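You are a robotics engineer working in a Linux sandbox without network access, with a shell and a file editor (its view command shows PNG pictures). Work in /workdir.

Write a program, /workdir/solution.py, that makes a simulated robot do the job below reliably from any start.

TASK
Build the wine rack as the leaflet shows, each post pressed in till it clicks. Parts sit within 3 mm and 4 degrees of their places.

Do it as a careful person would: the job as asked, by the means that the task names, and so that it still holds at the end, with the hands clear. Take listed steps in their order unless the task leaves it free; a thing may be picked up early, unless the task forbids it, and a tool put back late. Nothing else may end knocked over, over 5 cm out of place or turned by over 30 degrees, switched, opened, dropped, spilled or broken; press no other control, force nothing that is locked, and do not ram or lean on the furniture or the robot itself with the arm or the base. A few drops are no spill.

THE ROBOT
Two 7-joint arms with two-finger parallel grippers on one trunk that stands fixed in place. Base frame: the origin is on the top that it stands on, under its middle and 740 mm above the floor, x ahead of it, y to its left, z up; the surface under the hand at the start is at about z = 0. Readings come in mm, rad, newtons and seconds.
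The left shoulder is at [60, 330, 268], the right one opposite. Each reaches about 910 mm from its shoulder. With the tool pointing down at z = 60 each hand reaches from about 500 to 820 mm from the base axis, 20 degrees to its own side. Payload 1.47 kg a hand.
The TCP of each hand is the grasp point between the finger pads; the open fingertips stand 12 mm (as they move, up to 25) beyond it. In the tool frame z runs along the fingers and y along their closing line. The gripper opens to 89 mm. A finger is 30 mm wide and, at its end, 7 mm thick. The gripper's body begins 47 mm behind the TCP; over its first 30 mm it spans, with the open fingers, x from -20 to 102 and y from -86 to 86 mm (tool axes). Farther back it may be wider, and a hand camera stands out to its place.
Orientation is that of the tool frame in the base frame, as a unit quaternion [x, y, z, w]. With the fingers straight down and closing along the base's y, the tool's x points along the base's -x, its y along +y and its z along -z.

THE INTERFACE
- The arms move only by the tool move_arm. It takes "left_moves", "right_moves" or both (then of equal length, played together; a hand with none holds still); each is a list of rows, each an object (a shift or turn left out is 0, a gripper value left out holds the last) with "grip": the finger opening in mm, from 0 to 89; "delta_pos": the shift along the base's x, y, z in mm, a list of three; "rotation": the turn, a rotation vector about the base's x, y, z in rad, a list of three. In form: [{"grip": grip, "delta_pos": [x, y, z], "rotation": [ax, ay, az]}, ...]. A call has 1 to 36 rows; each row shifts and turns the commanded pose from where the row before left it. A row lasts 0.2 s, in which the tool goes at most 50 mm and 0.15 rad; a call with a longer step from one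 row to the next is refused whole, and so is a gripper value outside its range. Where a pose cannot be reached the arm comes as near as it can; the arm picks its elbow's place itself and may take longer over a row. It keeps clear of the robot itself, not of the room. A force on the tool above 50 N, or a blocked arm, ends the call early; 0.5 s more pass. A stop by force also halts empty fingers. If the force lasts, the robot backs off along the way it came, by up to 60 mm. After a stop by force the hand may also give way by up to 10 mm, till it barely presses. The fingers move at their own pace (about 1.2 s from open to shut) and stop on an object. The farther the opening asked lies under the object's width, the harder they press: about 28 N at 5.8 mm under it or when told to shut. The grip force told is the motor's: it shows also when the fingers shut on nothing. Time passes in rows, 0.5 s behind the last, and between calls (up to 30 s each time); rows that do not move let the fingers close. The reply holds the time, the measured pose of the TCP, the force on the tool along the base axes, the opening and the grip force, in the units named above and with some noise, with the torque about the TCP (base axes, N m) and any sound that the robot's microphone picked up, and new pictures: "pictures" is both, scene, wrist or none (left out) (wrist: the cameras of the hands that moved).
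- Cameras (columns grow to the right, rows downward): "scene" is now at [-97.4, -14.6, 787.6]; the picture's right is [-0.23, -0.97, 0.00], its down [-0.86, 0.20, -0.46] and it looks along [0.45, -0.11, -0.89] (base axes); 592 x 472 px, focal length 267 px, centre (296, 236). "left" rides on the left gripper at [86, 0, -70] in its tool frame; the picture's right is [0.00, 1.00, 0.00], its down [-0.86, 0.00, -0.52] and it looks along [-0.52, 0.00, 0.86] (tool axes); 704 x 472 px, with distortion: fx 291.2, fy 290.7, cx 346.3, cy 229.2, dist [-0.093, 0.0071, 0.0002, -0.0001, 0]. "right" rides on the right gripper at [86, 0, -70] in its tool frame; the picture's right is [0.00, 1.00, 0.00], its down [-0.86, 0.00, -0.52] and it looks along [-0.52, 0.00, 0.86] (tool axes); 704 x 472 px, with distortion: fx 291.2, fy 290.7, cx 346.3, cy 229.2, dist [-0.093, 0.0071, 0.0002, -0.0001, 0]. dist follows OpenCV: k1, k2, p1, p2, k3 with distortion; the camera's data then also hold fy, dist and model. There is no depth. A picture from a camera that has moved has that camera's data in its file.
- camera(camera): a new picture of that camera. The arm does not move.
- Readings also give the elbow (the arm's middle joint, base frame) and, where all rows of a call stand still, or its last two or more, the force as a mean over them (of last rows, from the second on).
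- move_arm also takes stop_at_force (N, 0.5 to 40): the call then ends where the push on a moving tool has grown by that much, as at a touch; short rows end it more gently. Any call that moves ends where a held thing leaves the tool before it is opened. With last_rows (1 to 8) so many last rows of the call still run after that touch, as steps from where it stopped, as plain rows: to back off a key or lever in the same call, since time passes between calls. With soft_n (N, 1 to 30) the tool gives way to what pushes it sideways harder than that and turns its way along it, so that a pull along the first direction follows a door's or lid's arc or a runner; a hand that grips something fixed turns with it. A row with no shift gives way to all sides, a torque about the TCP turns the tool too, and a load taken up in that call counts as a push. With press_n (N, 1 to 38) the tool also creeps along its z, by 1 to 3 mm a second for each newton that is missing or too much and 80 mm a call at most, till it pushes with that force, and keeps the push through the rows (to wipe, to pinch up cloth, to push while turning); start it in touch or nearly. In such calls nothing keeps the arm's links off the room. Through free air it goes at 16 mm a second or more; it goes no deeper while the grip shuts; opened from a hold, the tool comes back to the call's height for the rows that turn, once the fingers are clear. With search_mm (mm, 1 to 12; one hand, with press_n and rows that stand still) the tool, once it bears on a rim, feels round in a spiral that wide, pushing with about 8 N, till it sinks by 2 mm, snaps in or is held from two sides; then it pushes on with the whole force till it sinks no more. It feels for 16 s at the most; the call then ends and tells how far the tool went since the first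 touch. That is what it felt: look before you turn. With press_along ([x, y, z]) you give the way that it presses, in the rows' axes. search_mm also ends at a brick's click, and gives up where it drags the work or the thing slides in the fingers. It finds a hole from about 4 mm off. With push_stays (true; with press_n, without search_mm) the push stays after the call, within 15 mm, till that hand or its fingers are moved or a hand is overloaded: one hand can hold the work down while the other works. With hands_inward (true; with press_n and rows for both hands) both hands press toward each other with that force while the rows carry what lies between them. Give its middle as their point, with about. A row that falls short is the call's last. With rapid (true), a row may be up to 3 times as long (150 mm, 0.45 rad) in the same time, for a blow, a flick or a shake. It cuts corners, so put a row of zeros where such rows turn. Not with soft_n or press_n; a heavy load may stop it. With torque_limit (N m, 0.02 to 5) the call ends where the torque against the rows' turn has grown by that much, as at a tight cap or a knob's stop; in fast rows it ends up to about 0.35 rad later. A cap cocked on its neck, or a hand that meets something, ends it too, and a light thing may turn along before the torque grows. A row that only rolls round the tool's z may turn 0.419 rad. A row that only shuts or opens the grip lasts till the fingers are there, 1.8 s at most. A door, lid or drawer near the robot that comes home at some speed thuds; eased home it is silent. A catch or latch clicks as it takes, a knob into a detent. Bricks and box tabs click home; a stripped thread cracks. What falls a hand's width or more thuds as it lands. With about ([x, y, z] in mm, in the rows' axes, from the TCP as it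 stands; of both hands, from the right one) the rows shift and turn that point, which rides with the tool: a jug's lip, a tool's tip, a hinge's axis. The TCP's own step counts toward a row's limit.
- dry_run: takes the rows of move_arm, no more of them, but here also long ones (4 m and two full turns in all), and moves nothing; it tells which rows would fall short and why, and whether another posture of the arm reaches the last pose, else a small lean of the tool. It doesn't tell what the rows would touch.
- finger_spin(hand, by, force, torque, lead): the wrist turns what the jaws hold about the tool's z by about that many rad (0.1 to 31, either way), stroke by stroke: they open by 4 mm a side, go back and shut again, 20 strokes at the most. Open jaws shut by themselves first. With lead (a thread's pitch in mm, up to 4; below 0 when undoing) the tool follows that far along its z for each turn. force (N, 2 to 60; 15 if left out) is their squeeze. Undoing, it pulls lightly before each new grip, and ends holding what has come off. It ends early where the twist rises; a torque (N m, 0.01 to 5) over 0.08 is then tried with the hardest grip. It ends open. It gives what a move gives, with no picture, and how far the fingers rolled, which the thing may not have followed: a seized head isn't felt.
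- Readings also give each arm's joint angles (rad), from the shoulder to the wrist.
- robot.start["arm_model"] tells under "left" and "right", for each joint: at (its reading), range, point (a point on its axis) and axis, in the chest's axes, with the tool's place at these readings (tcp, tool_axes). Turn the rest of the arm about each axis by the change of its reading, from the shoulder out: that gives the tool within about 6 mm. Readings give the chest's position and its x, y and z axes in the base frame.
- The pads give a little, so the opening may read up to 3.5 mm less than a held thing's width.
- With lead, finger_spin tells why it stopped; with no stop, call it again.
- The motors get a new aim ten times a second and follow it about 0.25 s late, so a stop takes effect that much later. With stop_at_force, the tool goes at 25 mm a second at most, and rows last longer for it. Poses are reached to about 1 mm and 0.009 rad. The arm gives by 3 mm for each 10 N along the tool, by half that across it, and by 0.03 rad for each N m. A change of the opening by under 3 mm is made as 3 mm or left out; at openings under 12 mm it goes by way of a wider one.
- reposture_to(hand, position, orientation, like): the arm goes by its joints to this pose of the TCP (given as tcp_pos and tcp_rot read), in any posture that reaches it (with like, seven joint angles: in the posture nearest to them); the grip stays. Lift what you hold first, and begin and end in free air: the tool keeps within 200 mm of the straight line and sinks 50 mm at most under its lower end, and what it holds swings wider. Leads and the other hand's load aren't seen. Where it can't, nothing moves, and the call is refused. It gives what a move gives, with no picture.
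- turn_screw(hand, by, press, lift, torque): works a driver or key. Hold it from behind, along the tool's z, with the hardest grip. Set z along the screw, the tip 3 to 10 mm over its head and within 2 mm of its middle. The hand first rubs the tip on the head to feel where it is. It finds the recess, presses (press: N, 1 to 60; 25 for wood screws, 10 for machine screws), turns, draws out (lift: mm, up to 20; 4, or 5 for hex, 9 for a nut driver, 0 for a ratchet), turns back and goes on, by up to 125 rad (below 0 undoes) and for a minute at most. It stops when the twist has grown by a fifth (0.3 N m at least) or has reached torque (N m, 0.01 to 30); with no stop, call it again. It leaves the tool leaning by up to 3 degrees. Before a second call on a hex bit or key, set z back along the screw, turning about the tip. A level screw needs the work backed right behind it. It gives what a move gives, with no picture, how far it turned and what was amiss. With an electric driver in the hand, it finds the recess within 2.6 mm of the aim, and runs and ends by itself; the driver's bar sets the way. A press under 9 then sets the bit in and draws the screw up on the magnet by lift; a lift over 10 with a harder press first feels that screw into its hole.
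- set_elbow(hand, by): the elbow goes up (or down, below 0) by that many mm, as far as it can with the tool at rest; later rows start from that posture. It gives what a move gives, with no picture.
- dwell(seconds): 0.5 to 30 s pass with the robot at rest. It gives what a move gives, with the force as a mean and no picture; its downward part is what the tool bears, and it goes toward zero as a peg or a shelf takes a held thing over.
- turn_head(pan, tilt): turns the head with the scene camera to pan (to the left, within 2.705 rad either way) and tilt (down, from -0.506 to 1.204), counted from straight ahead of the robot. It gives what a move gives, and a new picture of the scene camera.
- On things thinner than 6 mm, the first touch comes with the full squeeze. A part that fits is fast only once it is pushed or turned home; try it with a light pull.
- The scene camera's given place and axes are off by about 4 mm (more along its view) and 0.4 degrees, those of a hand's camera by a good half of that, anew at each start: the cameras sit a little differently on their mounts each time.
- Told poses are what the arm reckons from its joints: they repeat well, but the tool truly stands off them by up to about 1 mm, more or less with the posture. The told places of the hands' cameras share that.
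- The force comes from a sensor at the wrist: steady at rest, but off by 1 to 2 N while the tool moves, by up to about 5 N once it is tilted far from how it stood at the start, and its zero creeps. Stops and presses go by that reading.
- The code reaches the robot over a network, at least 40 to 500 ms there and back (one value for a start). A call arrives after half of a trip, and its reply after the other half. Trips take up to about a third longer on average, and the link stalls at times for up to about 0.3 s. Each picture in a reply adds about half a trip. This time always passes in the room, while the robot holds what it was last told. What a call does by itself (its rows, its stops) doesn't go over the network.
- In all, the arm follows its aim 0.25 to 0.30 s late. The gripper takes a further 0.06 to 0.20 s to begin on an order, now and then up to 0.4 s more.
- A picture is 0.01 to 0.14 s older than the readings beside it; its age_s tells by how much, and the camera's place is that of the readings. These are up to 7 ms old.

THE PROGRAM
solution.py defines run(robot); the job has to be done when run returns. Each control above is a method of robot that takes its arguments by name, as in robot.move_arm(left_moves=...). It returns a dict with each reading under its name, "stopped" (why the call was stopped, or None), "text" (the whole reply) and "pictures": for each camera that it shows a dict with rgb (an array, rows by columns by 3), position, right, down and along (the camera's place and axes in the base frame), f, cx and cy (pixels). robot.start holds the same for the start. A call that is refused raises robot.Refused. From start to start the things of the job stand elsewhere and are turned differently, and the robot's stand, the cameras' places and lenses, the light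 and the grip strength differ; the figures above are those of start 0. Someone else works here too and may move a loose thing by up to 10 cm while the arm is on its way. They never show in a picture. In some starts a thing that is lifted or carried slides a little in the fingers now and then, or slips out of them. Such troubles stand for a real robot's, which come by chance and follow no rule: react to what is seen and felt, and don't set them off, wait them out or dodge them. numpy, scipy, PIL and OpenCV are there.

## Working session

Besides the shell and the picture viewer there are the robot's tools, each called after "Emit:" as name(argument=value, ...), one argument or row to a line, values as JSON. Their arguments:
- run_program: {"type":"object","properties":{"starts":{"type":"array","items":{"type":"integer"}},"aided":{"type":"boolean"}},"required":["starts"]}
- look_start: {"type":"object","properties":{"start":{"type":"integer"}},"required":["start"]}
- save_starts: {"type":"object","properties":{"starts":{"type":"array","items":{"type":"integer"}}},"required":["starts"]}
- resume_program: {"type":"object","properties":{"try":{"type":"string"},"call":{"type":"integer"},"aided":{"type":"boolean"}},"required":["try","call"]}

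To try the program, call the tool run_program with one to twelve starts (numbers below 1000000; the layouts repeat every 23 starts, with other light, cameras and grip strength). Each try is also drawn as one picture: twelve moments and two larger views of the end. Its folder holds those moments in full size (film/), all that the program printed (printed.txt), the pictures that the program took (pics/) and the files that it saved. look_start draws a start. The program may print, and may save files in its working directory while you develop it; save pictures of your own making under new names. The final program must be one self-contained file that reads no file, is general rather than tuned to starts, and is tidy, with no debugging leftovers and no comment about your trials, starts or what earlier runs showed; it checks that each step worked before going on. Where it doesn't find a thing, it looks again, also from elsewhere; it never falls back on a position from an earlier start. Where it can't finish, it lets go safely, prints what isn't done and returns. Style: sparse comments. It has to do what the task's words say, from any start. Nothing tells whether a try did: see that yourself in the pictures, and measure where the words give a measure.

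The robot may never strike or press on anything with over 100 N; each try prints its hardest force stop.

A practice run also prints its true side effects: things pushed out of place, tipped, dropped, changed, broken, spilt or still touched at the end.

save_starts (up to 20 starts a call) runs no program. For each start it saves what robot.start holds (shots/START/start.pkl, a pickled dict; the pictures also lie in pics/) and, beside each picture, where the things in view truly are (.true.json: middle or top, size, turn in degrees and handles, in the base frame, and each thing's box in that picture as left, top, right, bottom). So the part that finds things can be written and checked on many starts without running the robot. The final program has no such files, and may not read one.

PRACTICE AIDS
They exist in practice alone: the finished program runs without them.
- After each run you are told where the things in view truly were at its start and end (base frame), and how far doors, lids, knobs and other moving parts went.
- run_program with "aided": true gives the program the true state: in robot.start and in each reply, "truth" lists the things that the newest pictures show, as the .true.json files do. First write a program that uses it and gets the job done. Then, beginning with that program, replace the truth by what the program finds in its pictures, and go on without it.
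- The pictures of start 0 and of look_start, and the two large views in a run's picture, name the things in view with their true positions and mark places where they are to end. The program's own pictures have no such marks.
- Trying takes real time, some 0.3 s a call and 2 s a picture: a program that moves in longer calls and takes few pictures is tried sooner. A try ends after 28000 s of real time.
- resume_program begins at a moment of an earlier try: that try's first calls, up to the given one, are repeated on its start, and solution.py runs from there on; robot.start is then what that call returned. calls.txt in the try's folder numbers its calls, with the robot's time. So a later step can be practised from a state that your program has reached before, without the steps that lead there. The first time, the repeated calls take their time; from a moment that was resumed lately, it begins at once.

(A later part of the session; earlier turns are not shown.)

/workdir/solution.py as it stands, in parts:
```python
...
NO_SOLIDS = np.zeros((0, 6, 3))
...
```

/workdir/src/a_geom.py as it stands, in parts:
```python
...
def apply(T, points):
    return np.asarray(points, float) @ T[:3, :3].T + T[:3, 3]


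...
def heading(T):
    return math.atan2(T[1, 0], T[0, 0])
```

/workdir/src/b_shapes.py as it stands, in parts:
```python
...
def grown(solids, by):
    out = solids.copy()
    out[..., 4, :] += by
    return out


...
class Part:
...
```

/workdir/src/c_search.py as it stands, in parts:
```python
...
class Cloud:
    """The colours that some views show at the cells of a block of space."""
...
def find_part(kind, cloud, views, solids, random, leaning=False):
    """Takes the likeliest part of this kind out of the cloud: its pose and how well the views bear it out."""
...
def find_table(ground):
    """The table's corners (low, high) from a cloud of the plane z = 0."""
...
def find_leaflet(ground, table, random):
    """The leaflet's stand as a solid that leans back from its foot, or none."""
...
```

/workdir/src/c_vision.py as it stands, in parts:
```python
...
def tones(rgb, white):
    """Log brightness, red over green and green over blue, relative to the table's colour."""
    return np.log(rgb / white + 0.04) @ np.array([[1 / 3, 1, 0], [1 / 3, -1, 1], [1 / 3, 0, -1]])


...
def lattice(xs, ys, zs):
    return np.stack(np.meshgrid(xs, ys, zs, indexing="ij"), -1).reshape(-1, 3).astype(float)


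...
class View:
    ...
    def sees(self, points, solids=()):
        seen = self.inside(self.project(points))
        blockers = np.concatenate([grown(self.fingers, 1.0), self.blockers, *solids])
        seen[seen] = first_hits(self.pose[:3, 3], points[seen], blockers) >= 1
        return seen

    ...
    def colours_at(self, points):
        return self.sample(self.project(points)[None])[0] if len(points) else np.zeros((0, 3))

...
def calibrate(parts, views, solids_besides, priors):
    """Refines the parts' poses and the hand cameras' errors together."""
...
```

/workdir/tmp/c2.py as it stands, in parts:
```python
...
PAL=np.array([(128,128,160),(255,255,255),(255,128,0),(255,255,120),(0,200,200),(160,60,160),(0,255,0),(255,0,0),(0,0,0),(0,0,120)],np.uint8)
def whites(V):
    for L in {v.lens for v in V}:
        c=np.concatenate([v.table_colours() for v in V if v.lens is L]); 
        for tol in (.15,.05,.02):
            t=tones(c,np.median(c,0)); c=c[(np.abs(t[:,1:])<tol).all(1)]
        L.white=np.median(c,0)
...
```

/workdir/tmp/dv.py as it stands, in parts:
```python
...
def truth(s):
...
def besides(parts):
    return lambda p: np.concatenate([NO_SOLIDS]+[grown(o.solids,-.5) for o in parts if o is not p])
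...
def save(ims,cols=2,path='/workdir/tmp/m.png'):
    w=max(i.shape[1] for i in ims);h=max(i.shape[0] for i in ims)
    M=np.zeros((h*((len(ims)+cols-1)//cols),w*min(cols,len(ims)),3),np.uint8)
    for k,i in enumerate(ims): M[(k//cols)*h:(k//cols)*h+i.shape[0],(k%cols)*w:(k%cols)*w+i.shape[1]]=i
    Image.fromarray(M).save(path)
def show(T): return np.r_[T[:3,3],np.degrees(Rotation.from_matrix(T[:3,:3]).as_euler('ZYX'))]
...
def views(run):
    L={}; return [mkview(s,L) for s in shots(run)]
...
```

```bash
cd /workdir && cat src/d_kin.py src/e_arm.py src/f_rig.py src/z_dev.py
```

```text
from a_geom import *  # DEV


# ---------------------------------------------------------------- arm kinematics

def dot(a, b):
    return (a * b).sum(-1)


def spin_matrices(axis, angle):
    K = np.cross(axis[..., None, :], -np.eye(3))
    s, c = np.sin(angle)[..., None, None], np.cos(angle)[..., None, None]
    return np.eye(3) + s * K + (1 - c) * (K @ K)


def times(R, v):
    return np.einsum("...ij,...j->...i", R, v)


def angle_about(axis, a, b):
    return np.arctan2(dot(axis, np.cross(a, b)), dot(a, b) - dot(axis, a) * dot(axis, b))


def angles_for_dot(axis, a, b, value):
    """Both angles by which `a` turns about `axis` to have that dot product with `b`."""
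    along = dot(axis, a) * dot(axis, b)
    cos, sin = dot(a, b) - along, dot(np.cross(axis, a), b)
    ratio = (value - along) / np.maximum(np.hypot(cos, sin), 1e-9)
    spread = np.arccos(np.where(np.abs(ratio) <= 1, ratio, np.nan))
    return np.arctan2(sin, cos) + np.stack([spread, -spread])


class Kinematics:
    """One arm, restated with all joints at zero. Joints 1-3 meet, and so do 5 and 6."""

    def __init__(self, model, chest):
        self.points = apply(chest, model["point"])
        self.axes = unit(np.array(model["axis"]) @ chest[:3, :3].T)
        self.tool = chest @ frame(model["tcp"], Rotation.from_matrix(np.array(model["tool_axes"]).T).as_matrix())
        self.low, self.high = np.array(model["range"]).T
        links = self.links(-np.array(model["at"]))
        self.points = np.array([apply(links[i], self.points[i]) for i in range(7)])
        self.axes = np.array([links[i, :3, :3] @ self.axes[i] for i in range(7)])
        self.tool = links[6] @ self.tool
        self.shoulder = self.points[1]

    def links(self, q):
        joint = np.zeros(np.shape(q) + (4, 4))
        joint[..., :3, :3] = spin_matrices(self.axes, np.asarray(q))
        joint[..., :3, 3] = self.points - times(joint[..., :3, :3], self.points)
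        joint[..., 3, 3] = 1
        for i in range(1, 7):
            joint[..., i, :, :] = joint[..., i - 1, :, :] @ joint[..., i, :, :]
        return joint

    def forward(self, q):
        return self.links(q)[..., 6, :, :] @ self.tool

    def jacobian(self, q):
        links = self.links(q)
        pose = links[..., 6, :, :] @ self.tool
        axes = times(links[..., :3, :3], self.axes)
        points = times(links[..., :3, :3], self.points) + links[..., :3, 3]
        linear = np.cross(axes, pose[..., None, :3, 3] - points) / 300
        return pose, np.swapaxes(np.concatenate([linear, axes], -1), -1, -2)

    def slack(self, q):
        return np.minimum(q - self.low, self.high - q).min(-1)

    def postures(self, T, count=72):
        """The postures that reach T, sampled along the last joint."""
        a, p, S = self.axes, self.points, self.shoulder
        q7 = np.linspace(self.low[6], self.high[6], count)
        G = T @ inverse(self.tool)
        undo = spin_matrices(a[6], -q7)
        R6 = G[:3, :3] @ undo
        reach = apply(G, times(undo, p[4] - p[6]) + p[6]) - S
        upper, fore = S - p[3], p[4] - p[3]
        q4 = angles_for_dot(a[3], fore, upper, (dot(fore, fore) + dot(upper, upper) - dot(reach, reach)) / 2)
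        R4 = spin_matrices(a[3], q4)
        bent, line = unit(times(R4, fore) - upper), unit(reach)
        normal = unit(np.cross(bent, line))
        onto = spin_matrices(normal, angle_about(normal, bent, line))
        swivel = angles_for_dot(line, times(onto @ R4, a[4]), times(R6, a[5]), dot(a[4], a[5]))
        R3 = spin_matrices(line, swivel) @ onto
        aim = times(R3, a[2])
        q2 = angles_for_dot(a[1], a[2], a[0], dot(aim, a[0]))
        R2 = spin_matrices(a[1], q2)
        q1 = angle_about(a[0], times(R2, a[2]), aim)
        rest = np.swapaxes(spin_matrices(a[0], q1) @ R2, -1, -2) @ R3
        q3 = angle_about(a[2], a[1], times(rest, a[1]))
        rest = np.swapaxes(R3 @ R4, -1, -2) @ R6
        q5 = angle_about(a[4], a[5], times(rest, a[5]))
        q6 = -angle_about(a[5], a[4], times(np.swapaxes(rest, -1, -2), a[4]))
        q = np.stack(np.broadcast_arrays(q1, q2, q3, q4, q5, q6, q7), -1).reshape(-1, 7)
        q = q[np.isfinite(q).all(1)]
        q = self.low + (q - self.low) % (2 * np.pi)
        return q[self.slack(q) >= 0]

    def follow(self, q, poses):
        """The postures that least joint motion passes through along these poses; NaN once it falls short."""
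        q, path = np.array(q, float), []
        for T in poses:
            for last in (False, False, False, True):
                pose, J = self.jacobian(q)
                spin = 0.5 * np.cross(np.swapaxes(pose[..., :3, :3], -1, -2), T[:3, :3].T).sum(-2)
                error = np.concatenate([(T[:3, 3] - pose[..., :3, 3]) / 300, spin], -1)
                if last:
                    break
                Jt = np.swapaxes(J, -1, -2)
                q = q + (Jt @ np.linalg.solve(J @ Jt + 1e-3 * np.eye(6), error[..., None]))[..., 0]
            path.append(np.where(np.abs(error).max(-1, keepdims=True) < 0.004, q, np.nan))
        return np.stack(path, -2)
from c_search import *  # DEV
from d_kin import *  # DEV


# ---------------------------------------------------------------- clearances

def extent(solids):
    return (np.abs(solids[..., 1:4, :]) * solids[..., 4, :, None]).sum(-2)


def nearest_in(solids, points):
    """The nearest point of each box, or of each cylinder's axis."""
    half = solids[:, 4] * np.where(solids[:, 5, :1] > 0, EZ, 1)
    local = np.clip(times(solids[:, 1:4], points - solids[:, 0]), -half, half)
    return solids[:, 0] + (local[:, :, None] * solids[:, 1:4]).sum(1)


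def gaps(a, b):
    """A lower bound on the distance of each pair of solids, below zero where they overlap."""
    on_b = nearest_in(b, nearest_in(a, nearest_in(b, a[:, 0])))
    crossed = np.cross(a[:, 1:4, None], b[:, None, 1:4]).reshape(-1, 9, 3)
    normals = np.concatenate([a[:, 1:4], b[:, 1:4], crossed, (on_b - nearest_in(a, on_b))[:, None]], 1)
    normals = unit(normals + 1e-6 * EZ)
    gap = np.abs(times(normals, b[:, 0] - a[:, 0]))
    for solids in (a, b):
        x, y, z = np.moveaxis(np.abs(normals @ np.swapaxes(solids[:, 1:4], 1, 2)) * solids[:, None, 4], -1, 0)
        gap -= z + np.where(solids[:, 5, :1] > 0, np.hypot(x, y), x + y)
    return gap.max(1)


def clearance(movers, others, cap=30.0):
    """The least gap, up to `cap`, from each set of movers (n, m, 6, 3) to the other solids."""
    apart = (np.abs(movers[:, :, None, 0] - others[..., None, :, 0, :])
             - extent(movers)[:, :, None] - extent(others)[..., None, :, :])
    n, i, j = np.nonzero((apart < cap).all(-1))
    least = np.full(len(movers), float(cap))
    np.minimum.at(least, n, gaps(movers[n, i], others[j] if others.ndim == 3 else others[n, j]))
    return least


def slab_below(height):
    return span((-2000, 2000), (-2000, 2000), (-100, height))[None]


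ALONG_Y = rotvec(EX * np.pi / 2)
POLE = np.array([box([0, 0, 45], [52, 52, 47], round_=True), span((-45, 58), (-28, 28), (0, 175)),
                 span((-35, 35), (-28, 28), (0, 700)), span((-150, 35), (-70, 70), (690, 860))])
LIMBS = [(0, span((-50, 50), (-92, 92), (-112, 0))), (0, box([0, 0, 0], [55, 55, 92], ALONG_Y, True)),
         (1, span((-48, 48), (-88, 88), (0, 140))), (1, box([0, 0, 190], [46, 46, 55], round_=True)),
         (2, span((-44, 55), (-85, 85), (215, 315))), (2, box([52, 0, 293], [50, 50, 100], ALONG_Y, True)),
         (3, span((-68, 30), (-90, 90), (285, 400))), (3, box([-25, 0, 455], [46, 46, 60], round_=True)),
         (4, span((-63, 8), (-72, 72), (515, 675))), (5, span((-142, 10), (-55, 55), (593, 680)))]


# ---------------------------------------------------------------- one arm

class Arm:
    """An arm's state, its solids and its ways through free air."""

    def __init__(self, name, start):
        self.name, self.side = name, 1 if name == "left" else -1
        chest = frame(start["chest position"], np.array(start["chest axes"]).T)
        self.kin = Kinematics(start["arm_model"][name], chest)
        at_shoulder = frame(self.kin.shoulder)
        self.limbs = [(joint, placed(at_shoulder, solid[None])) for joint, solid in LIMBS]
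        self.column = placed(at_shoulder, np.array([box([0, 0, -190], [65, 65, 80], round_=True),
                                                    span((-110, 0), (-30, 30), (-270, -200))]))
        self.lens = Lens()
        self.held, self.in_hand = None, np.eye(4)
        self.read(start)

    def read(self, reply):
        self.pose = frame(reply[self.name + "_tcp_pos"], Rotation.from_quat(reply[self.name + "_tcp_rot"]).as_matrix())
        self.q = np.array(reply[self.name + "_joint angles"], float)
        self.force = np.array(reply[self.name + "_force"], float)
        self.opening = max(float(reply[self.name + "_gripper_width"]), 0.0)
        if self.held:
            self.held.pose = self.pose @ self.in_hand

    def hand(self, opening=None):
        """The gripper's solids in the tool frame, with those of what it holds first."""
        load = placed(self.in_hand, self.held.shape.solids) if self.held else NO_SOLIDS
        return np.concatenate([load, gripper_solids(self.opening if opening is None else opening)])

    def solids_at(self, postures, hand):
        links = self.kin.links(postures)
        limbs = np.concatenate([placed(links[:, joint], solid) for joint, solid in self.limbs], 1)
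        return limbs, placed(links[:, 6] @ self.kin.tool, hand)

    def solids(self):
        limbs, hand = self.solids_at(self.q[None], self.hand())
        return np.concatenate([self.column, limbs[0], hand[0]])

    def own_room(self, limbs, hand, cap=30.0):
        far = np.concatenate([limbs[:, 8:], hand], 1)
        return np.min([clearance(far, self.column, cap), clearance(far, limbs[:, :4], cap),
                       clearance(hand[:, :-1], limbs[:, 4:9], cap) + 10], 0)

    def room(self, postures, hand, obstacles, cap=30.0):
        limbs, hand = self.solids_at(postures, hand)
        return np.minimum(clearance(np.concatenate([limbs[:, 2:], hand], 1), obstacles, cap), self.own_room(limbs, hand, cap))

    def awkwardness(self, postures):
        """Low for postures with the elbow up, the wrist unfolded and every joint far from its ends."""
        elbow = self.kin.links(postures)[..., 3, :, :] @ np.append(self.kin.points[3], 1)
        return (6 * np.maximum(0.45 - self.kin.slack(postures), 0) + np.maximum(500 - elbow[..., 2], 0) / 150
                + 2 * np.maximum(0.35 - postures[..., 5], 0) + 4 * np.maximum(0.75 - postures[..., 3], 0)
                + 0.25 * np.abs(postures[..., [2, 4]]).sum(-1))

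    def stance(self, poses, hand, obstacles, near=None):
        """The best posture at the first pose from which the arm can follow the others, and its cost."""
        postures = self.kin.postures(poses[-1])
        postures = postures[self.kin.slack(postures) > 0.06]
        if not len(postures):
            return None, np.inf
        travel = np.abs(postures - (self.q if near is None else near))
        cost = self.awkwardness(postures) + 0.25 * travel.max(1) + 0.05 * travel.sum(1)
        order = np.argsort(cost)
        for batch in (order[:12], order[12:200:4]):
            if not len(batch):
                break
            paths = self.kin.follow(postures[batch], poses[::-1])
            good = (self.kin.slack(np.nan_to_num(paths, nan=9.0)) > 0.06).all(1)
            paths, batch = paths[good], batch[good]
            if not len(batch):
                continue
            ends = paths[:, [0, -1]].reshape(-1, 7)
            limbs, at_hand = self.solids_at(ends, hand)
            room = np.minimum(clearance(limbs[:, 2:], obstacles, 40), self.own_room(limbs, at_hand, 40)).reshape(-1, 2).min(1)
            total = (cost[batch] + self.awkwardness(paths[:, -1]) - self.awkwardness(paths[:, 0]) / 2
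                     + np.where(room > 6, (40 - room) / 20, np.inf))
            if np.isfinite(total.min()):
                return paths[total.argmin(), -1], total.min()
        return None, np.inf

    def route(self, goal, obstacles, random, direct=True):
        """Postures joined by straight lines in joint space that lead to the goal through free air."""
        hand, ends = self.hand(), np.array([self.q, goal])
        tight = np.minimum(self.room(ends, hand, obstacles) - 3, 18)

        def free(a, b):
            line = np.linspace(a, b, 2 + int(np.abs(b - a) @ JOINT_SWEEP / 25))
            away = np.abs(line[:, None] - ends) @ JOINT_SWEEP
            need = np.minimum((tight + 0.03 * np.maximum(away - 60, 0)).min(1), 18)
            return all((self.room(line[k::4], hand, obstacles, 20) >= need[k::4]).all() for k in (2, 0, 1, 3) if k < len(line))

        if direct and free(*ends):
            return [goal]
        trees = [[(ends[0], None)], [(ends[1], None)]]
        ceiling = max(self.kin.forward(ends)[:, 2, 3].max() + 60, 450)
        for attempt in range(900):
            via = np.average(ends, 0, random.random(2) + 1e-6) + (0.08 + attempt / 600) * random.normal(size=7)
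            via = np.clip(via, self.kin.low + 0.15, self.kin.high - 0.15)
            if self.kin.forward(via)[2, 3] > ceiling + attempt / 5 or self.room(via[None], hand, obstacles, 20)[0] < 20:
                continue
            nodes = []
            for tree in trees:
                parent = min(tree, key=lambda node: np.abs(node[0] - via) @ JOINT_SWEEP)
                if free(parent[0], via):
                    tree.append((via, parent))
                    nodes.append(tree[-1])
            if len(nodes) == 2:
                path = lineage(nodes[0])[::-1] + lineage(nodes[1])[1:]
                way, at = [], 0
                while at < len(path) - 1:
                    at = next(k for k in range(len(path) - 1, at, -1) if k == at + 1
                              or (at or k < len(path) - 1) and free(path[at], path[k]))
                    way.append(path[at])
                return way
        return None

    def stride(self, goal):
        """The farthest posture toward the goal that the robot will go to along the straight joint line."""
        for share in (1, 0.5, 0.33, 0.2, 0.1):
            line = np.linspace(self.q, self.q + share * (goal - self.q), 13)
            points = self.kin.forward(line)[:, :3, 3]
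            off = np.linalg.norm(points - np.linspace(points[0], points[-1], 13), axis=1).max()
            if off < 130 and points[:, 2].min() > points[[0, -1], 2].min() - 30 and np.abs(line[-1] - self.q).max() < 2.6:
                break
        return line[-1]


JOINT_SWEEP = np.array([600, 650, 450, 550, 280, 300, 120])


def lineage(node):
    return [node[0]] + (lineage(node[1]) if node[1] else [])
from e_arm import *  # DEV


# ---------------------------------------------------------------- the robot and what it knows of the table

class Setback(Exception):
    """A step did not go as planned."""


class Dropped(Setback):
    pass


FLOOR = 45.0
UNSURVEYED = np.array([span((530, 1200), (-900, 900), (0, 420)), slab_below(150)[0]])


class Rig:
    def __init__(self, robot):
        self.robot = robot
        self.arms = [Arm(name, robot.start) for name in HANDS]
        self.parts, self.scenery = [], UNSURVEYED
        self.random = np.random.default_rng(0)
        self.sounds = []

    def other(self, arm):
        return self.arms[arm is self.arms[0]]

    def solids(self, without=()):
        """The solids of all parts that no hand holds."""
        skip = [*without, *(arm.held for arm in self.arms)]
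        return np.concatenate([NO_SOLIDS] + [part.solids for part in self.parts if part not in skip])

    def obstacles(self, arm, without=(), parked=False):
        other = self.other(arm)
        partner = other.solids()[:4] if parked else other.solids()
        return np.concatenate([self.solids(without), self.scenery, POLE, grown(partner, 8), slab_below(0)])

    def call(self, control, **arguments):
        reply = getattr(self.robot, control)(**arguments)
        trace(control, arguments, reply)  # DEV
        self.sounds += [line[6:].strip() for line in reply["text"].splitlines() if line.startswith("heard:")]
        for arm in self.arms:
            arm.read(reply)
        for arm in self.arms:
            if arm.held and arm.opening < 14:
                part, arm.held = arm.held, None
                part.lost = True
                raise Dropped(f"the {part.kind} slipped out of the {arm.name} hand")
        return reply

    def rows(self, arm, rows, **options):
        return self.call("move_arm", **{arm.name + "_moves": rows}, **options)

    def move(self, arm, goal, pace=40.0, **options):
        """A straight move of the tool at `pace` mm a row; tells whether a touch stopped it."""
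        shift, spin = step_between(arm.pose, goal)
        count = math.ceil(max(np.linalg.norm(shift) / pace, np.linalg.norm(spin) / 0.12, 1))
        row = {"delta_pos": (shift / count).tolist(), "rotation": (spin / count).tolist()}
        for done in range(0, count, 36):
            if self.rows(arm, [row] * min(36, count - done), **options)["stopped"]:
                return True
        return False

    def settle(self, arm, goal, within=0.35):
        for _ in range(4):
            shift, spin = gap_between(arm.pose, goal)
            if shift < within and spin < within / 90:
                break
            self.move(arm, goal, 15)

    def grip(self, arm, opening):
        self.rows(arm, [{"grip": float(opening)}])

    def swing(self, arm, via):
        """Follows one straight line in joint space; tells whether the robot kept to it."""
        while True:
            step = arm.stride(via)
            pose = arm.kin.forward(step)
            try:
                self.call("reposture_to", hand=arm.name, position=pose[:3, 3].tolist(), like=step.tolist(),
                          orientation=Rotation.from_matrix(pose[:3, :3]).as_quat().tolist())
            except self.robot.Refused:
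                return False
            if np.abs(arm.q - step).max() > 0.3:
                return False
            if np.allclose(step, via):
                return True

    def travel(self, arm, posture):
        """Takes the arm by its joints to the posture, around everything that is known."""
        obstacles = np.concatenate([self.obstacles(arm), slab_below(FLOOR)])
        for attempt in range(6):
            way = arm.route(posture, obstacles, self.random, direct=attempt in (0, 1))
            if way is None:
                break
            if all(self.swing(arm, via) for via in way):
                return
            if gap_between(arm.pose, arm.kin.forward(posture))[0] < 5 and np.abs(arm.q - posture).max() < 0.6:
                return
        raise Setback(f"the {arm.name} arm found no free way")

    def go_to(self, arm, poses):
        """Travels to the handiest of these tool poses; tells whether any was in reach."""
        obstacles, hand = self.obstacles(arm), arm.hand()
        poses = np.array(poses)
        poses = poses[clearance(placed(poses, hand), obstacles) > 15]
        stances = [arm.stance([pose], hand, obstacles) for pose in poses]
        posture, cost = min(stances, key=lambda stance: stance[1], default=(None, np.inf))
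        if posture is not None:
            self.travel(arm, posture)
        return posture is not None

    def park(self, arm):
        rests = [tool_down([150, arm.side * 650, 380], yaw) for yaw in np.arange(8) * np.pi / 4]
        if gap_between(arm.pose, rests[0])[0] > 30 and not self.go_to(arm, rests):
            raise Setback(f"the {arm.name} arm can't be parked")

    def look(self, arm):
        picture = self.robot.camera(camera=arm.name)["pictures"][arm.name]
        view = View(picture, arm.lens, arm.pose, arm.opening)
        view.blockers = np.concatenate([arm.solids()[:11], self.other(arm).solids(), POLE])
        keep_picture(self, arm, picture, view)  # DEV
        return view
import pickle, time  # DEV
np.set_printoptions(precision=2, suppress=True, linewidth=200)  # DEV
SHOTS, CALLS, T0, TRACE = [], [0], time.time(), open("trace.txt", "w")  # DEV


def trace(control, arguments, reply):  # DEV
    CALLS[0] += 1  # DEV
    h = arguments.get("hand") or ("left" if "left_moves" in arguments else "right")  # DEV
    rows = arguments.get(h + "_moves", [])  # DEV
    opts = {k: v for k, v in arguments.items() if k not in ("hand", "position", "orientation", "like", "left_moves", "right_moves")}  # DEV
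    extra = [l for l in reply["text"].split("\n") if not l.startswith(("left_", "right_", "chest", "head", "clock", "left joints", "right joints"))]  # DEV
    what = "rep dq %.2f" % np.abs(np.array(arguments["like"]) - reply[h + "_joint angles"]).max() if "like" in arguments else "%d rows %s %s" % (len(rows), np.round(np.sum([r.get("delta_pos", [0, 0, 0]) for r in rows], 0), 1), rows[0].get("grip", "") if rows else "")  # DEV
    TRACE.write("   #%d t=%.0f/%.0f %s %s %s -> %s F%s w%.1f %s" % (CALLS[0], reply["clock"], time.time() - T0, h, what, opts or "", reply[h + "_tcp_pos"], reply[h + "_force"], reply[h + "_gripper_width"], extra or "") + "\n"); TRACE.flush()  # DEV


def keep_picture(rig, arm, picture, view):  # DEV
    CALLS[0] += 1  # DEV
    meta = {k: v for k, v in picture.items() if k != "rgb"}  # DEV
    view.number = CALLS[0]  # DEV
    SHOTS.append(dict(n=CALLS[0], hand=arm.name, meta=meta, pose=arm.pose, opening=arm.opening, blockers=view.blockers, error=arm.lens.error, parts=[(p.kind, p.pose, p is arm.held) for p in rig.parts]))  # DEV
    pickle.dump(SHOTS, open("shots.pkl", "wb"))  # DEV
```

```bash
cd /workdir; cat tmp/dv.py tmp/fake.py tmp/c2.py tmp/e5.py tmp/build.py
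```

```text
import sys; sys.path.insert(0,'/workdir/src')
from c_search import *
import c_search
import pickle,json,time
from PIL import Image
np.set_printoptions(precision=2,suppress=True,linewidth=160)
def tcp(r,h): return frame(r[h+'_tcp_pos'],Rotation.from_quat(r[h+'_tcp_rot']).as_matrix())
def truth(s):
    th={}
    for c in ['scene','left','right']:
        for t in json.load(open(f'/workdir/shots/{s%23}/pics/000_{c}.true.json'))['things']: th[(t['name'],tuple(t['centre']))]=t
    parts=[]
    for t in th.values():
        k={'wine rack base':'base','rack post':'post'}.get(t['name'],t['name']); yaw=np.radians(t['yaw'])
        R=rotvec(EZ*yaw)
        if k=='top bar': R=R@rotvec(EZ*np.pi/2)@rotvec(EX*np.radians(t['tilt']))
        p=Part(k,frame(t['centre'],R)); p.tilt=t['tilt']
        if k!='post': parts.append(p)
    ps=np.array([t['centre'] for t in th.values() if t['name']=='rack post']); x0=ps[:,0].min()
    for y,yaw in ((ps[:,1].max(),0),(ps[:,1].min(),np.pi)):
        parts.append(Part('holder',frame([x0+97.5,y,9],rotvec(EZ*yaw))))
        for i in range(4): parts.append(Part('post',frame([x0+65*i,y,51])))
    return parts
def besides(parts):
    return lambda p: np.concatenate([NO_SOLIDS]+[grown(o.solids,-.5) for o in parts if o is not p])
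def draw(view,parts,k=2,rot=True,crop=None,others=None):
    im=cv2.resize(np.clip(view.image,0,255).astype(np.uint8),None,fx=k,fy=k,interpolation=cv2.INTER_CUBIC)
    for p in parts:
        m=Matches(view,p.shape,p.pose,besides(others or parts)(p),1.0)
        if not len(m.points): continue
        r=m.linearise(p.pose)[0]
        for u,e,w in zip(view.project(apply(p.pose,m.points)),r,m.weights):
            c=(0,255,0) if (abs(e)<.6 and w>.1) else (0,100,255) if (abs(e)<1.2 and w>.1) else (255,0,0)
            x,y=np.round((u+.5)*k-.5).astype(int); im[y:y+1+(k>2),x:x+1+(k>2)]=c
            if k<=2: cv2.circle(im,(int(x),int(y)),1,c,-1)
    if rot: im=im[::-1,::-1]
    if crop: im=im[crop[1]*k:crop[3]*k,crop[0]*k:crop[2]*k]
    return np.ascontiguousarray(im)
def save(ims,cols=2,path='/workdir/tmp/m.png'):
    w=max(i.shape[1] for i in ims);h=max(i.shape[0] for i in ims)
    M=np.zeros((h*((len(ims)+cols-1)//cols),w*min(cols,len(ims)),3),np.uint8)
    for k,i in enumerate(ims): M[(k//cols)*h:(k//cols)*h+i.shape[0],(k%cols)*w:(k%cols)*w+i.shape[1]]=i
    Image.fromarray(M).save(path)
def show(T): return np.r_[T[:3,3],np.degrees(Rotation.from_matrix(T[:3,:3]).as_euler('ZYX'))]
import glob,os
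def shots(run):
    d='/workdir/runs/'+run; S=pickle.load(open(d+'/shots.pkl','rb'))
    P=[p for p in sorted(glob.glob(d+'/pics/*.png'),key=lambda p:int(os.path.basename(p).split('_')[0])) if not os.path.basename(p).startswith('000') and 'scene' not in p]
    for s,p in zip(S,P): s['path']=p
    return S
def mkview(s,lenses):
    v=View(dict(s['meta'],rgb=np.array(Image.open(s['path']).convert('RGB'))),lenses.setdefault(s['hand'],Lens()),s['pose'],s['opening']); v.blockers=s['blockers']; v.hand=s['hand']; v.shot=s
    return v
def views(run):
    L={}; return [mkview(s,L) for s in shots(run)]
VERB=[True]
c_search.show=show; c_search.report=lambda *a:VERB[0] and print(*[round(x,2) if isinstance(x,float) else x for x in a])
from dv import *
from f_rig import *
import f_rig
f_rig.trace=lambda *a:None; f_rig.keep_picture=lambda *a:None
class Fake:
    class Refused(Exception): pass
    def __init__(s,n):
        s.start=pickle.load(open(f'/workdir/shots/{n%23}/start.pkl','rb')); s.state=dict(s.start); s.t=0; s.n=0
        chest=frame(s.start['chest position'],np.array(s.start['chest axes']).T)
        s.K={h:Kinematics(s.start['arm_model'][h],chest) for h in HANDS}; s.state['stopped']=None
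    def put(s,h,q):
        T=s.K[h].forward(q); s.state.update({h+'_joint angles':list(q),h+'_tcp_pos':list(T[:3,3]),h+'_tcp_rot':list(Rotation.from_matrix(T[:3,:3]).as_quat()),'text':''}); s.n+=1; return dict(s.state)
    def reposture_to(s,hand,position,orientation,like):
        s.t+=.8+1.2*np.abs(np.array(like)-s.state[hand+'_joint angles']).max(); return s.put(hand,np.array(like))
    def move_arm(s,left_moves=None,right_moves=None,**kw):
        h='left' if left_moves else 'right'; q=np.array(s.state[h+'_joint angles']); T=s.K[h].forward(q); P=[]
        for r in left_moves or right_moves:
            T=frame(T[:3,3]+r.get('delta_pos',[0,0,0]),rotvec(r.get('rotation',[0,0,0]))@T[:3,:3]); P.append(T)
            if 'grip' in r: s.state[h+'_gripper_width']=max(r['grip'],22)
        s.t+=.5+.2*len(P); q=s.K[h].follow(q,P)[-1]; assert np.isfinite(q).all() and s.K[h].slack(q)>0
        return s.put(h,q)
from dv import *
PAL=np.array([(128,128,160),(255,255,255),(255,128,0),(255,255,120),(0,200,200),(160,60,160),(0,255,0),(255,0,0),(0,0,0),(0,0,120)],np.uint8)
def whites(V):
    for L in {v.lens for v in V}:
        c=np.concatenate([v.table_colours() for v in V if v.lens is L]); 
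        for tol in (.15,.05,.02):
            t=tones(c,np.median(c,0)); c=c[(np.abs(t[:,1:])<tol).all(1)]
        L.white=np.median(c,0)
if __name__=='__main__':
  ims=[]
  for s in (23,24,28,33):
    V=views(f'010_start{s}'); t=time.time(); whites(V); print(V[0].lens.white,V[-1].lens.white)
    g=Cloud(V,[-150,-950,0],[950,950,0]); table=find_table(g); print(table.ravel(),time.time()-t)
    lf=find_leaflet(g,table,np.random.default_rng(0)); print(time.time()-t)
    ims+=[cv2.resize(PAL[V[i].labels],None,fx=1.4,fy=1.4,interpolation=0) for i in (0,8,10)]
    im=np.stack([g.votes('table'),g.votes('cream'),g.seen/4],-1).reshape(*g.shape[:2],3); ims.append(cv2.resize(np.clip(im*60,0,255).astype(np.uint8),None,fx=1.3,fy=1.3))
  save(ims,4)
ST=[((330,150),-90,.3),((240,110),180,.3),((470,200),180,.45),((430,540),-150,.45),((300,660),-90,.4),((130,600),180,.35)]
def cam_pose(x,y,z,yaw,lean):
    T=tool_down([0,0,0],yaw,lean); return shifted(T,np.array([x,y,z])-apply(T,[86,0,-70]))
def run(robot):
    r=Rig(robot)
    for a in r.arms:
        r.move(a,tool_down([min(a.pose[0,3],400),a.pose[1,3],330],0))
    r.park(r.arms[1])
    for a in r.arms:
        for (x,y),yaw,lean in ST:
            if r.go_to(a,[cam_pose(x,a.side*y,400,a.side*np.radians(yaw),lean)]): r.look(a)
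            else: print('NO',x,y)
        r.park(a)

import sys,re
def build(files,out,dev=True):
    txt=[]
    for f in files:
        for l in open(f).read().split('\n'):
            if l.rstrip().endswith('# DEV'):
                if re.match(r'from [a-z]_\w+ import',l) or not dev: continue
            txt.append(l)
    s='\n'.join(txt)
    s=re.sub(r'\n{4,}','\n\n\n',s).rstrip()+'\n'
    open(out,'w').write(s)
if __name__=='__main__':
    a=sys.argv[1:]; dev=True
    if a[0]=='-final': dev=False; a=a[1:]
    build(a,'/workdir/solution.py',dev)
```

```bash
cd /workdir && cat > tmp/c3.py <<'EOF'
from c2 import *
import sys
COUNT={"base":1,"holder":2,"post":8,"neck rail":3,"bottle rail":3,"top bar":2}
def sol(parts): return np.concatenate([NO_SOLIDS]+[grown(p.solids,-.5) for p in parts])
def run(s,name=None):
    V=views(name or f'010_start{s}'); t=time.time(); whites(V); rnd=np.random.default_rng(0)
    g=Cloud(V,[-150,-950,0],[950,950,0]); table=find_table(g); lf=find_leaflet(g,table,rnd)
    cl=Cloud(V,[*table[0],5],[*table[1],80],lf,table); print('cloud',time.time()-t)
    parts=[];priors=[]
    for kind,n in COUNT.items():
        for i in range(n):
            fit,score=find_part(kind,cl,V,sol(parts),rnd)
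            if fit is None: print('none',kind); continue
            parts.append(Part(kind,fit.pose)); priors.append(fit.prior); parts[-1].score=score
        if kind in('base',): calibrate(parts,V,besides(parts),priors)
    print(time.time()-t)
    calibrate(parts,V,besides(parts),priors); print(time.time()-t)
    T=truth(s)
    for p in parts:
        c=[q for q in T if q.kind==p.kind]; q=min(c,key=lambda q:np.linalg.norm(q.position-p.position)) 
        print(p.kind,round(p.score,2),show(p.pose),'err',p.position-q.position,round(np.degrees((heading(p.pose)-heading(q.pose)+np.pi/2)%np.pi-np.pi/2),1),getattr(q,'tilt',''))
    return V,parts
if __name__=='__main__':
    V,parts=run(int(sys.argv[1]))
EOF
cd tmp && python c3.py 23
```

```text
   leaflet [ 515.74 -497.06    0.     -0.94    0.      0.  ] 0.74
cloud 5.165521144866943
   found base [ 340.51 -184.43   15.     57.97    0.      0.  ] 0.93 [ 341.93 -183.86   18.     57.35   -0.     -0.  ] [np.float64(0.54)] 5 0.95
   found holder [ 294.38 -594.85   15.    179.21    0.      0.  ] 0.65 [ 292.71 -567.34    9.   -179.87   -0.      0.  ] [np.float64(0.61), np.float64(0.4)] 5 0.77
   found holder [295.14 213.06  15.    -0.59   0.     0.  ] 0.59 [295.19 185.07   9.     0.05  -0.    -0.  ] [np.float64(0.5), np.float64(0.37)] 5 0.73
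   found post [ 320.75 -529.93   33.45    1.56   82.33  -12.38] 0.47 [ 320.33 -530.73   51.      5.77   -0.     -0.  ] [np.float64(0.27)] 5 0.38
   found post [  55.24  -35.12   51.7  -177.47   88.74  167.42] 0.41 [ 55.72 -33.69  51.    -0.     0.     0.  ] [np.float64(0.25)] 4 0.33
   found post [ 249.82 -531.13   32.96   69.15   87.74 -127.42] 0.37 [ 250.99 -531.05   51.      0.37   -0.     -0.  ] [np.float64(0.24)] 5 0.24
   found post [ 255.63 -427.14   36.7    94.63   73.75   80.44] 0.43 [ 256.7  -427.73   51.      0.01    0.      0.  ] [np.float64(0.2)] 5 0.35
   found post [ 396.46 -524.75   33.34 -176.29   88.02  110.68] 0.3 [ 399.22 -523.88   51.      8.72    0.     -0.  ] [np.float64(0.22)] 4 0.18
   found post [ 65.2   -1.3   51.77 -85.8   87.02 140.85] 0.25 [67.86 -0.7  51.   -1.47  0.   -0.  ] [np.float64(0.2)] 4 0.31
   found post [  -5.15 -409.74   32.09  166.23   78.16   29.72] 0.23 [ -15.16 -409.03   51.     -0.05    0.      0.  ] [np.float64(0.2)] 2 0.14
   found post [ 207.36 -415.37   27.37  139.5    74.44  125.41] 0.2 [ 207.07 -415.02   51.      3.51    0.      0.  ] [np.float64(0.17)] 5 0.28
   found neck rail [500.08 118.81  15.    -2.16   0.     0.  ] 0.9 [496.95 118.68  17.97  -2.83  -0.    -0.  ] [np.float64(0.73), np.float64(0.67), np.float64(0.33), np.float64(0.31)] 5 0.94
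   found neck rail [315.33  34.39  15.    -2.87   0.     0.  ] 0.86 [316.21  33.38  17.99  -1.73  -0.    -0.  ] [np.float64(0.51), np.float64(0.45), np.float64(0.34), np.float64(0.4)] 5 0.96
   found neck rail [94.82 72.29 15.   82.93  0.    0.  ] 0.73 [94.21 71.69 18.   82.3   0.    0.  ] [np.float64(0.61), np.float64(0.56), np.float64(0.45), np.float64(0.4)] 4 0.95
   found bottle rail [ 185.28 -450.27   15.      0.84    0.      0.  ] 0.82 [ 183.58 -447.26   18.02    3.45   -0.      0.  ] [np.float64(0.66), np.float64(0.45), np.float64(0.27), np.float64(0.29)] 5 0.99
   found bottle rail [ 305.72 -388.88   15.    176.32    0.      0.  ] 0.78 [ 302.32 -393.4    18.01  179.17   -0.01    0.  ] [np.float64(0.8), np.float64(0.42), np.float64(0.27), np.float64(0.35)] 5 0.99
   found bottle rail [ 333.97 -501.3    15.      2.17    0.      0.  ] 0.66 [ 329.23 -506.6    18.      3.51    0.     -0.  ] [np.float64(0.75), np.float64(0.58), np.float64(0.36), np.float64(0.28)] 5 1.0
   found top bar [ 295.72 -715.02   15.     42.17    0.      0.  ] 0.94 [ 294.83 -710.97   17.33   41.92    0.4    -0.81] [np.float64(0.75), np.float64(0.48), np.float64(0.51), np.float64(0.47)] 4 0.99
   found top bar [277.77 338.54  15.    25.91   0.     0.  ] 0.88 [281.27 332.43   6.1   25.28  -0.03 -88.88] [np.float64(0.39), np.float64(0.43), np.float64(0.63), np.float64(0.55)] 5 0.91
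9.455879926681519
11.069386959075928
base 0.54 [ 336.83 -184.2    17.99   57.67    0.      0.  ] err [-1.17 -0.2  -0.01] -0.3 0
holder 0.61 [ 291.54 -564.29    9.    179.94   -0.     -0.  ] err [-0.96  0.71  0.  ] -0.1 
holder 0.5 [291.87 184.88   8.99  -0.05   0.    -0.  ] err [-0.63 -0.12 -0.01] -0.1 
post 0.27 [ 316.62 -530.67   51.     19.9    -0.     -0.  ] err [-8.38 34.33  0.  ] 19.9 
post 0.25 [ 58.86 -34.73  51.     0.8    0.    -0.  ] err [-136.14 -219.73    0.  ] 0.8 
post 0.24 [ 251.1  -530.19   51.     -1.72   -0.      0.  ] err [-8.9  34.81  0.  ] -1.7 
post 0.2 [ 255.4  -428.62   51.     -0.45    0.      0.  ] err [ -4.6  136.38  -0.  ] -0.5 
post 0.22 [ 395.31 -519.98   51.      8.86    0.     -0.  ] err [ 5.31 45.02  0.  ] 8.9 
post 0.2 [68.48 -3.71 51.   -8.21  0.   -0.  ] err [-126.52 -188.71    0.  ] -8.2 
post 0.18 [ -13.88 -414.99   51.     -0.05    0.      0.  ] err [-208.88  150.01   -0.  ] -0.1 
post 0.17 [ 204.77 -414.08   51.      7.29    0.     -0.  ] err [  9.77 150.92  -0.  ] 7.3 
neck rail 0.73 [493.88 117.53  17.96  -2.7   -0.    -0.  ] err [-1.12 -0.47 -0.04] 0.3 0
neck rail 0.51 [313.25  32.33  17.98  -1.65  -0.     0.  ] err [-0.75 -0.67 -0.02] 0.4 0
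neck rail 0.61 [90.87 70.49 17.99 82.52  0.    0.  ] err [-1.13 -0.51 -0.01] -0.5 0
bottle rail 0.66 [ 180.66 -446.89   18.03    3.85    0.      0.  ] err [-1.34  1.11  0.03] -0.1 0
bottle rail 0.8 [ 299.32 -392.85   18.03  179.2    -0.01    0.  ] err [-1.68  0.15  0.03] 0.2 0
bottle rail 0.75 [ 326.51 -504.86   18.      3.31    0.     -0.  ] err [-1.49  1.14  0.  ] 0.3 0
top bar 0.75 [ 293.96 -708.53   16.54   42.3    -0.69   -1.92] err [-0.04  1.47  0.54] 0.3 0
top bar 0.63 [277.71 330.01  10.22  25.47  -0.02 -88.33] err [-1.29  0.01 -0.78] -23.5 90
```

```bash
cd /workdir/tmp && cat > c4.py <<'EOF'
from c2 import *
V=views('010_start23'); whites(V)
ims=[]
for i in (0,7,9):
    v=V[i]; ims+=[np.clip(v.image,0,255).astype(np.uint8),cv2.resize(PAL[v.labels],None,fx=2,fy=2,interpolation=0)]
save(ims,2)
T=truth(23)
for v in V:
    out=[]
    for p in T:
        if p.kind=='post':
            pts=apply(p.pose,lattice([0],[0],[-20,-10,0,10,20])); s=v.sees(pts)
            if s.any(): out.append(np.median(tones(v.colours_at(pts[s]),v.white),0))
    print(v.hand,v.white,np.round(out[:4],2).tolist())
EOF
python c4.py
```

```text
left [168.4  177.28 167.66] [[-1.13, 0.11, 0.12], [-1.03, 0.1, 0.1], [-1.07, 0.08, 0.15], [-0.96, 0.06, 0.08]]
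left [145.52 153.2  144.89] [[-0.98, 0.06, 0.1], [-0.88, 0.06, 0.06], [-1.03, 0.06, 0.08], [-1.16, 0.06, 0.06]]
left [181.32 190.89 180.54] [[-1.34, 0.11, 0.15], [-1.36, 0.14, 0.18], [-1.18, 0.16, 0.19], [-0.89, 0.18, 0.24]]
left [199.65 210.19 198.78] [[-1.37, 0.09, 0.1]]
left [192.98 203.17 192.14] []
left [186.02 195.84 185.21] [[-1.4, 0.08, 0.1], [-1.4, 0.12, 0.13], [-1.38, 0.12, 0.12]]
right [163.99 171.5  163.07] [[-1.13, 0.06, 0.05], [-1.08, 0.07, 0.04], [-1.07, 0.07, 0.05], [-1.06, 0.09, 0.06]]
right [163.74 171.24 162.83] [[-1.04, 0.04, 0.02], [-1.06, 0.05, 0.06], [-1.1, 0.06, 0.07], [-1.14, 0.09, 0.07]]
right [189.63 198.32 188.58] [[-1.05, 0.04, 0.03], [-1.05, 0.06, 0.04], [-1.07, 0.07, 0.04], [-1.03, 0.09, 0.06]]
right [174.16 182.14 173.19] [[-1.5, 0.16, 0.15], [-1.42, 0.14, 0.17], [-1.22, 0.15, 0.14], [-0.34, 0.17, 0.26]]
right [155.35 162.47 154.49] [[-1.17, 0.16, 0.15], [-1.02, 0.17, 0.21], [-0.45, 0.19, 0.24], [-1.03, 0.13, 0.12]]
right [182.59 190.96 181.57] [[-0.99, 0.09, 0.06], [-1.21, 0.17, 0.17], [-1.38, 0.18, 0.21]]
```

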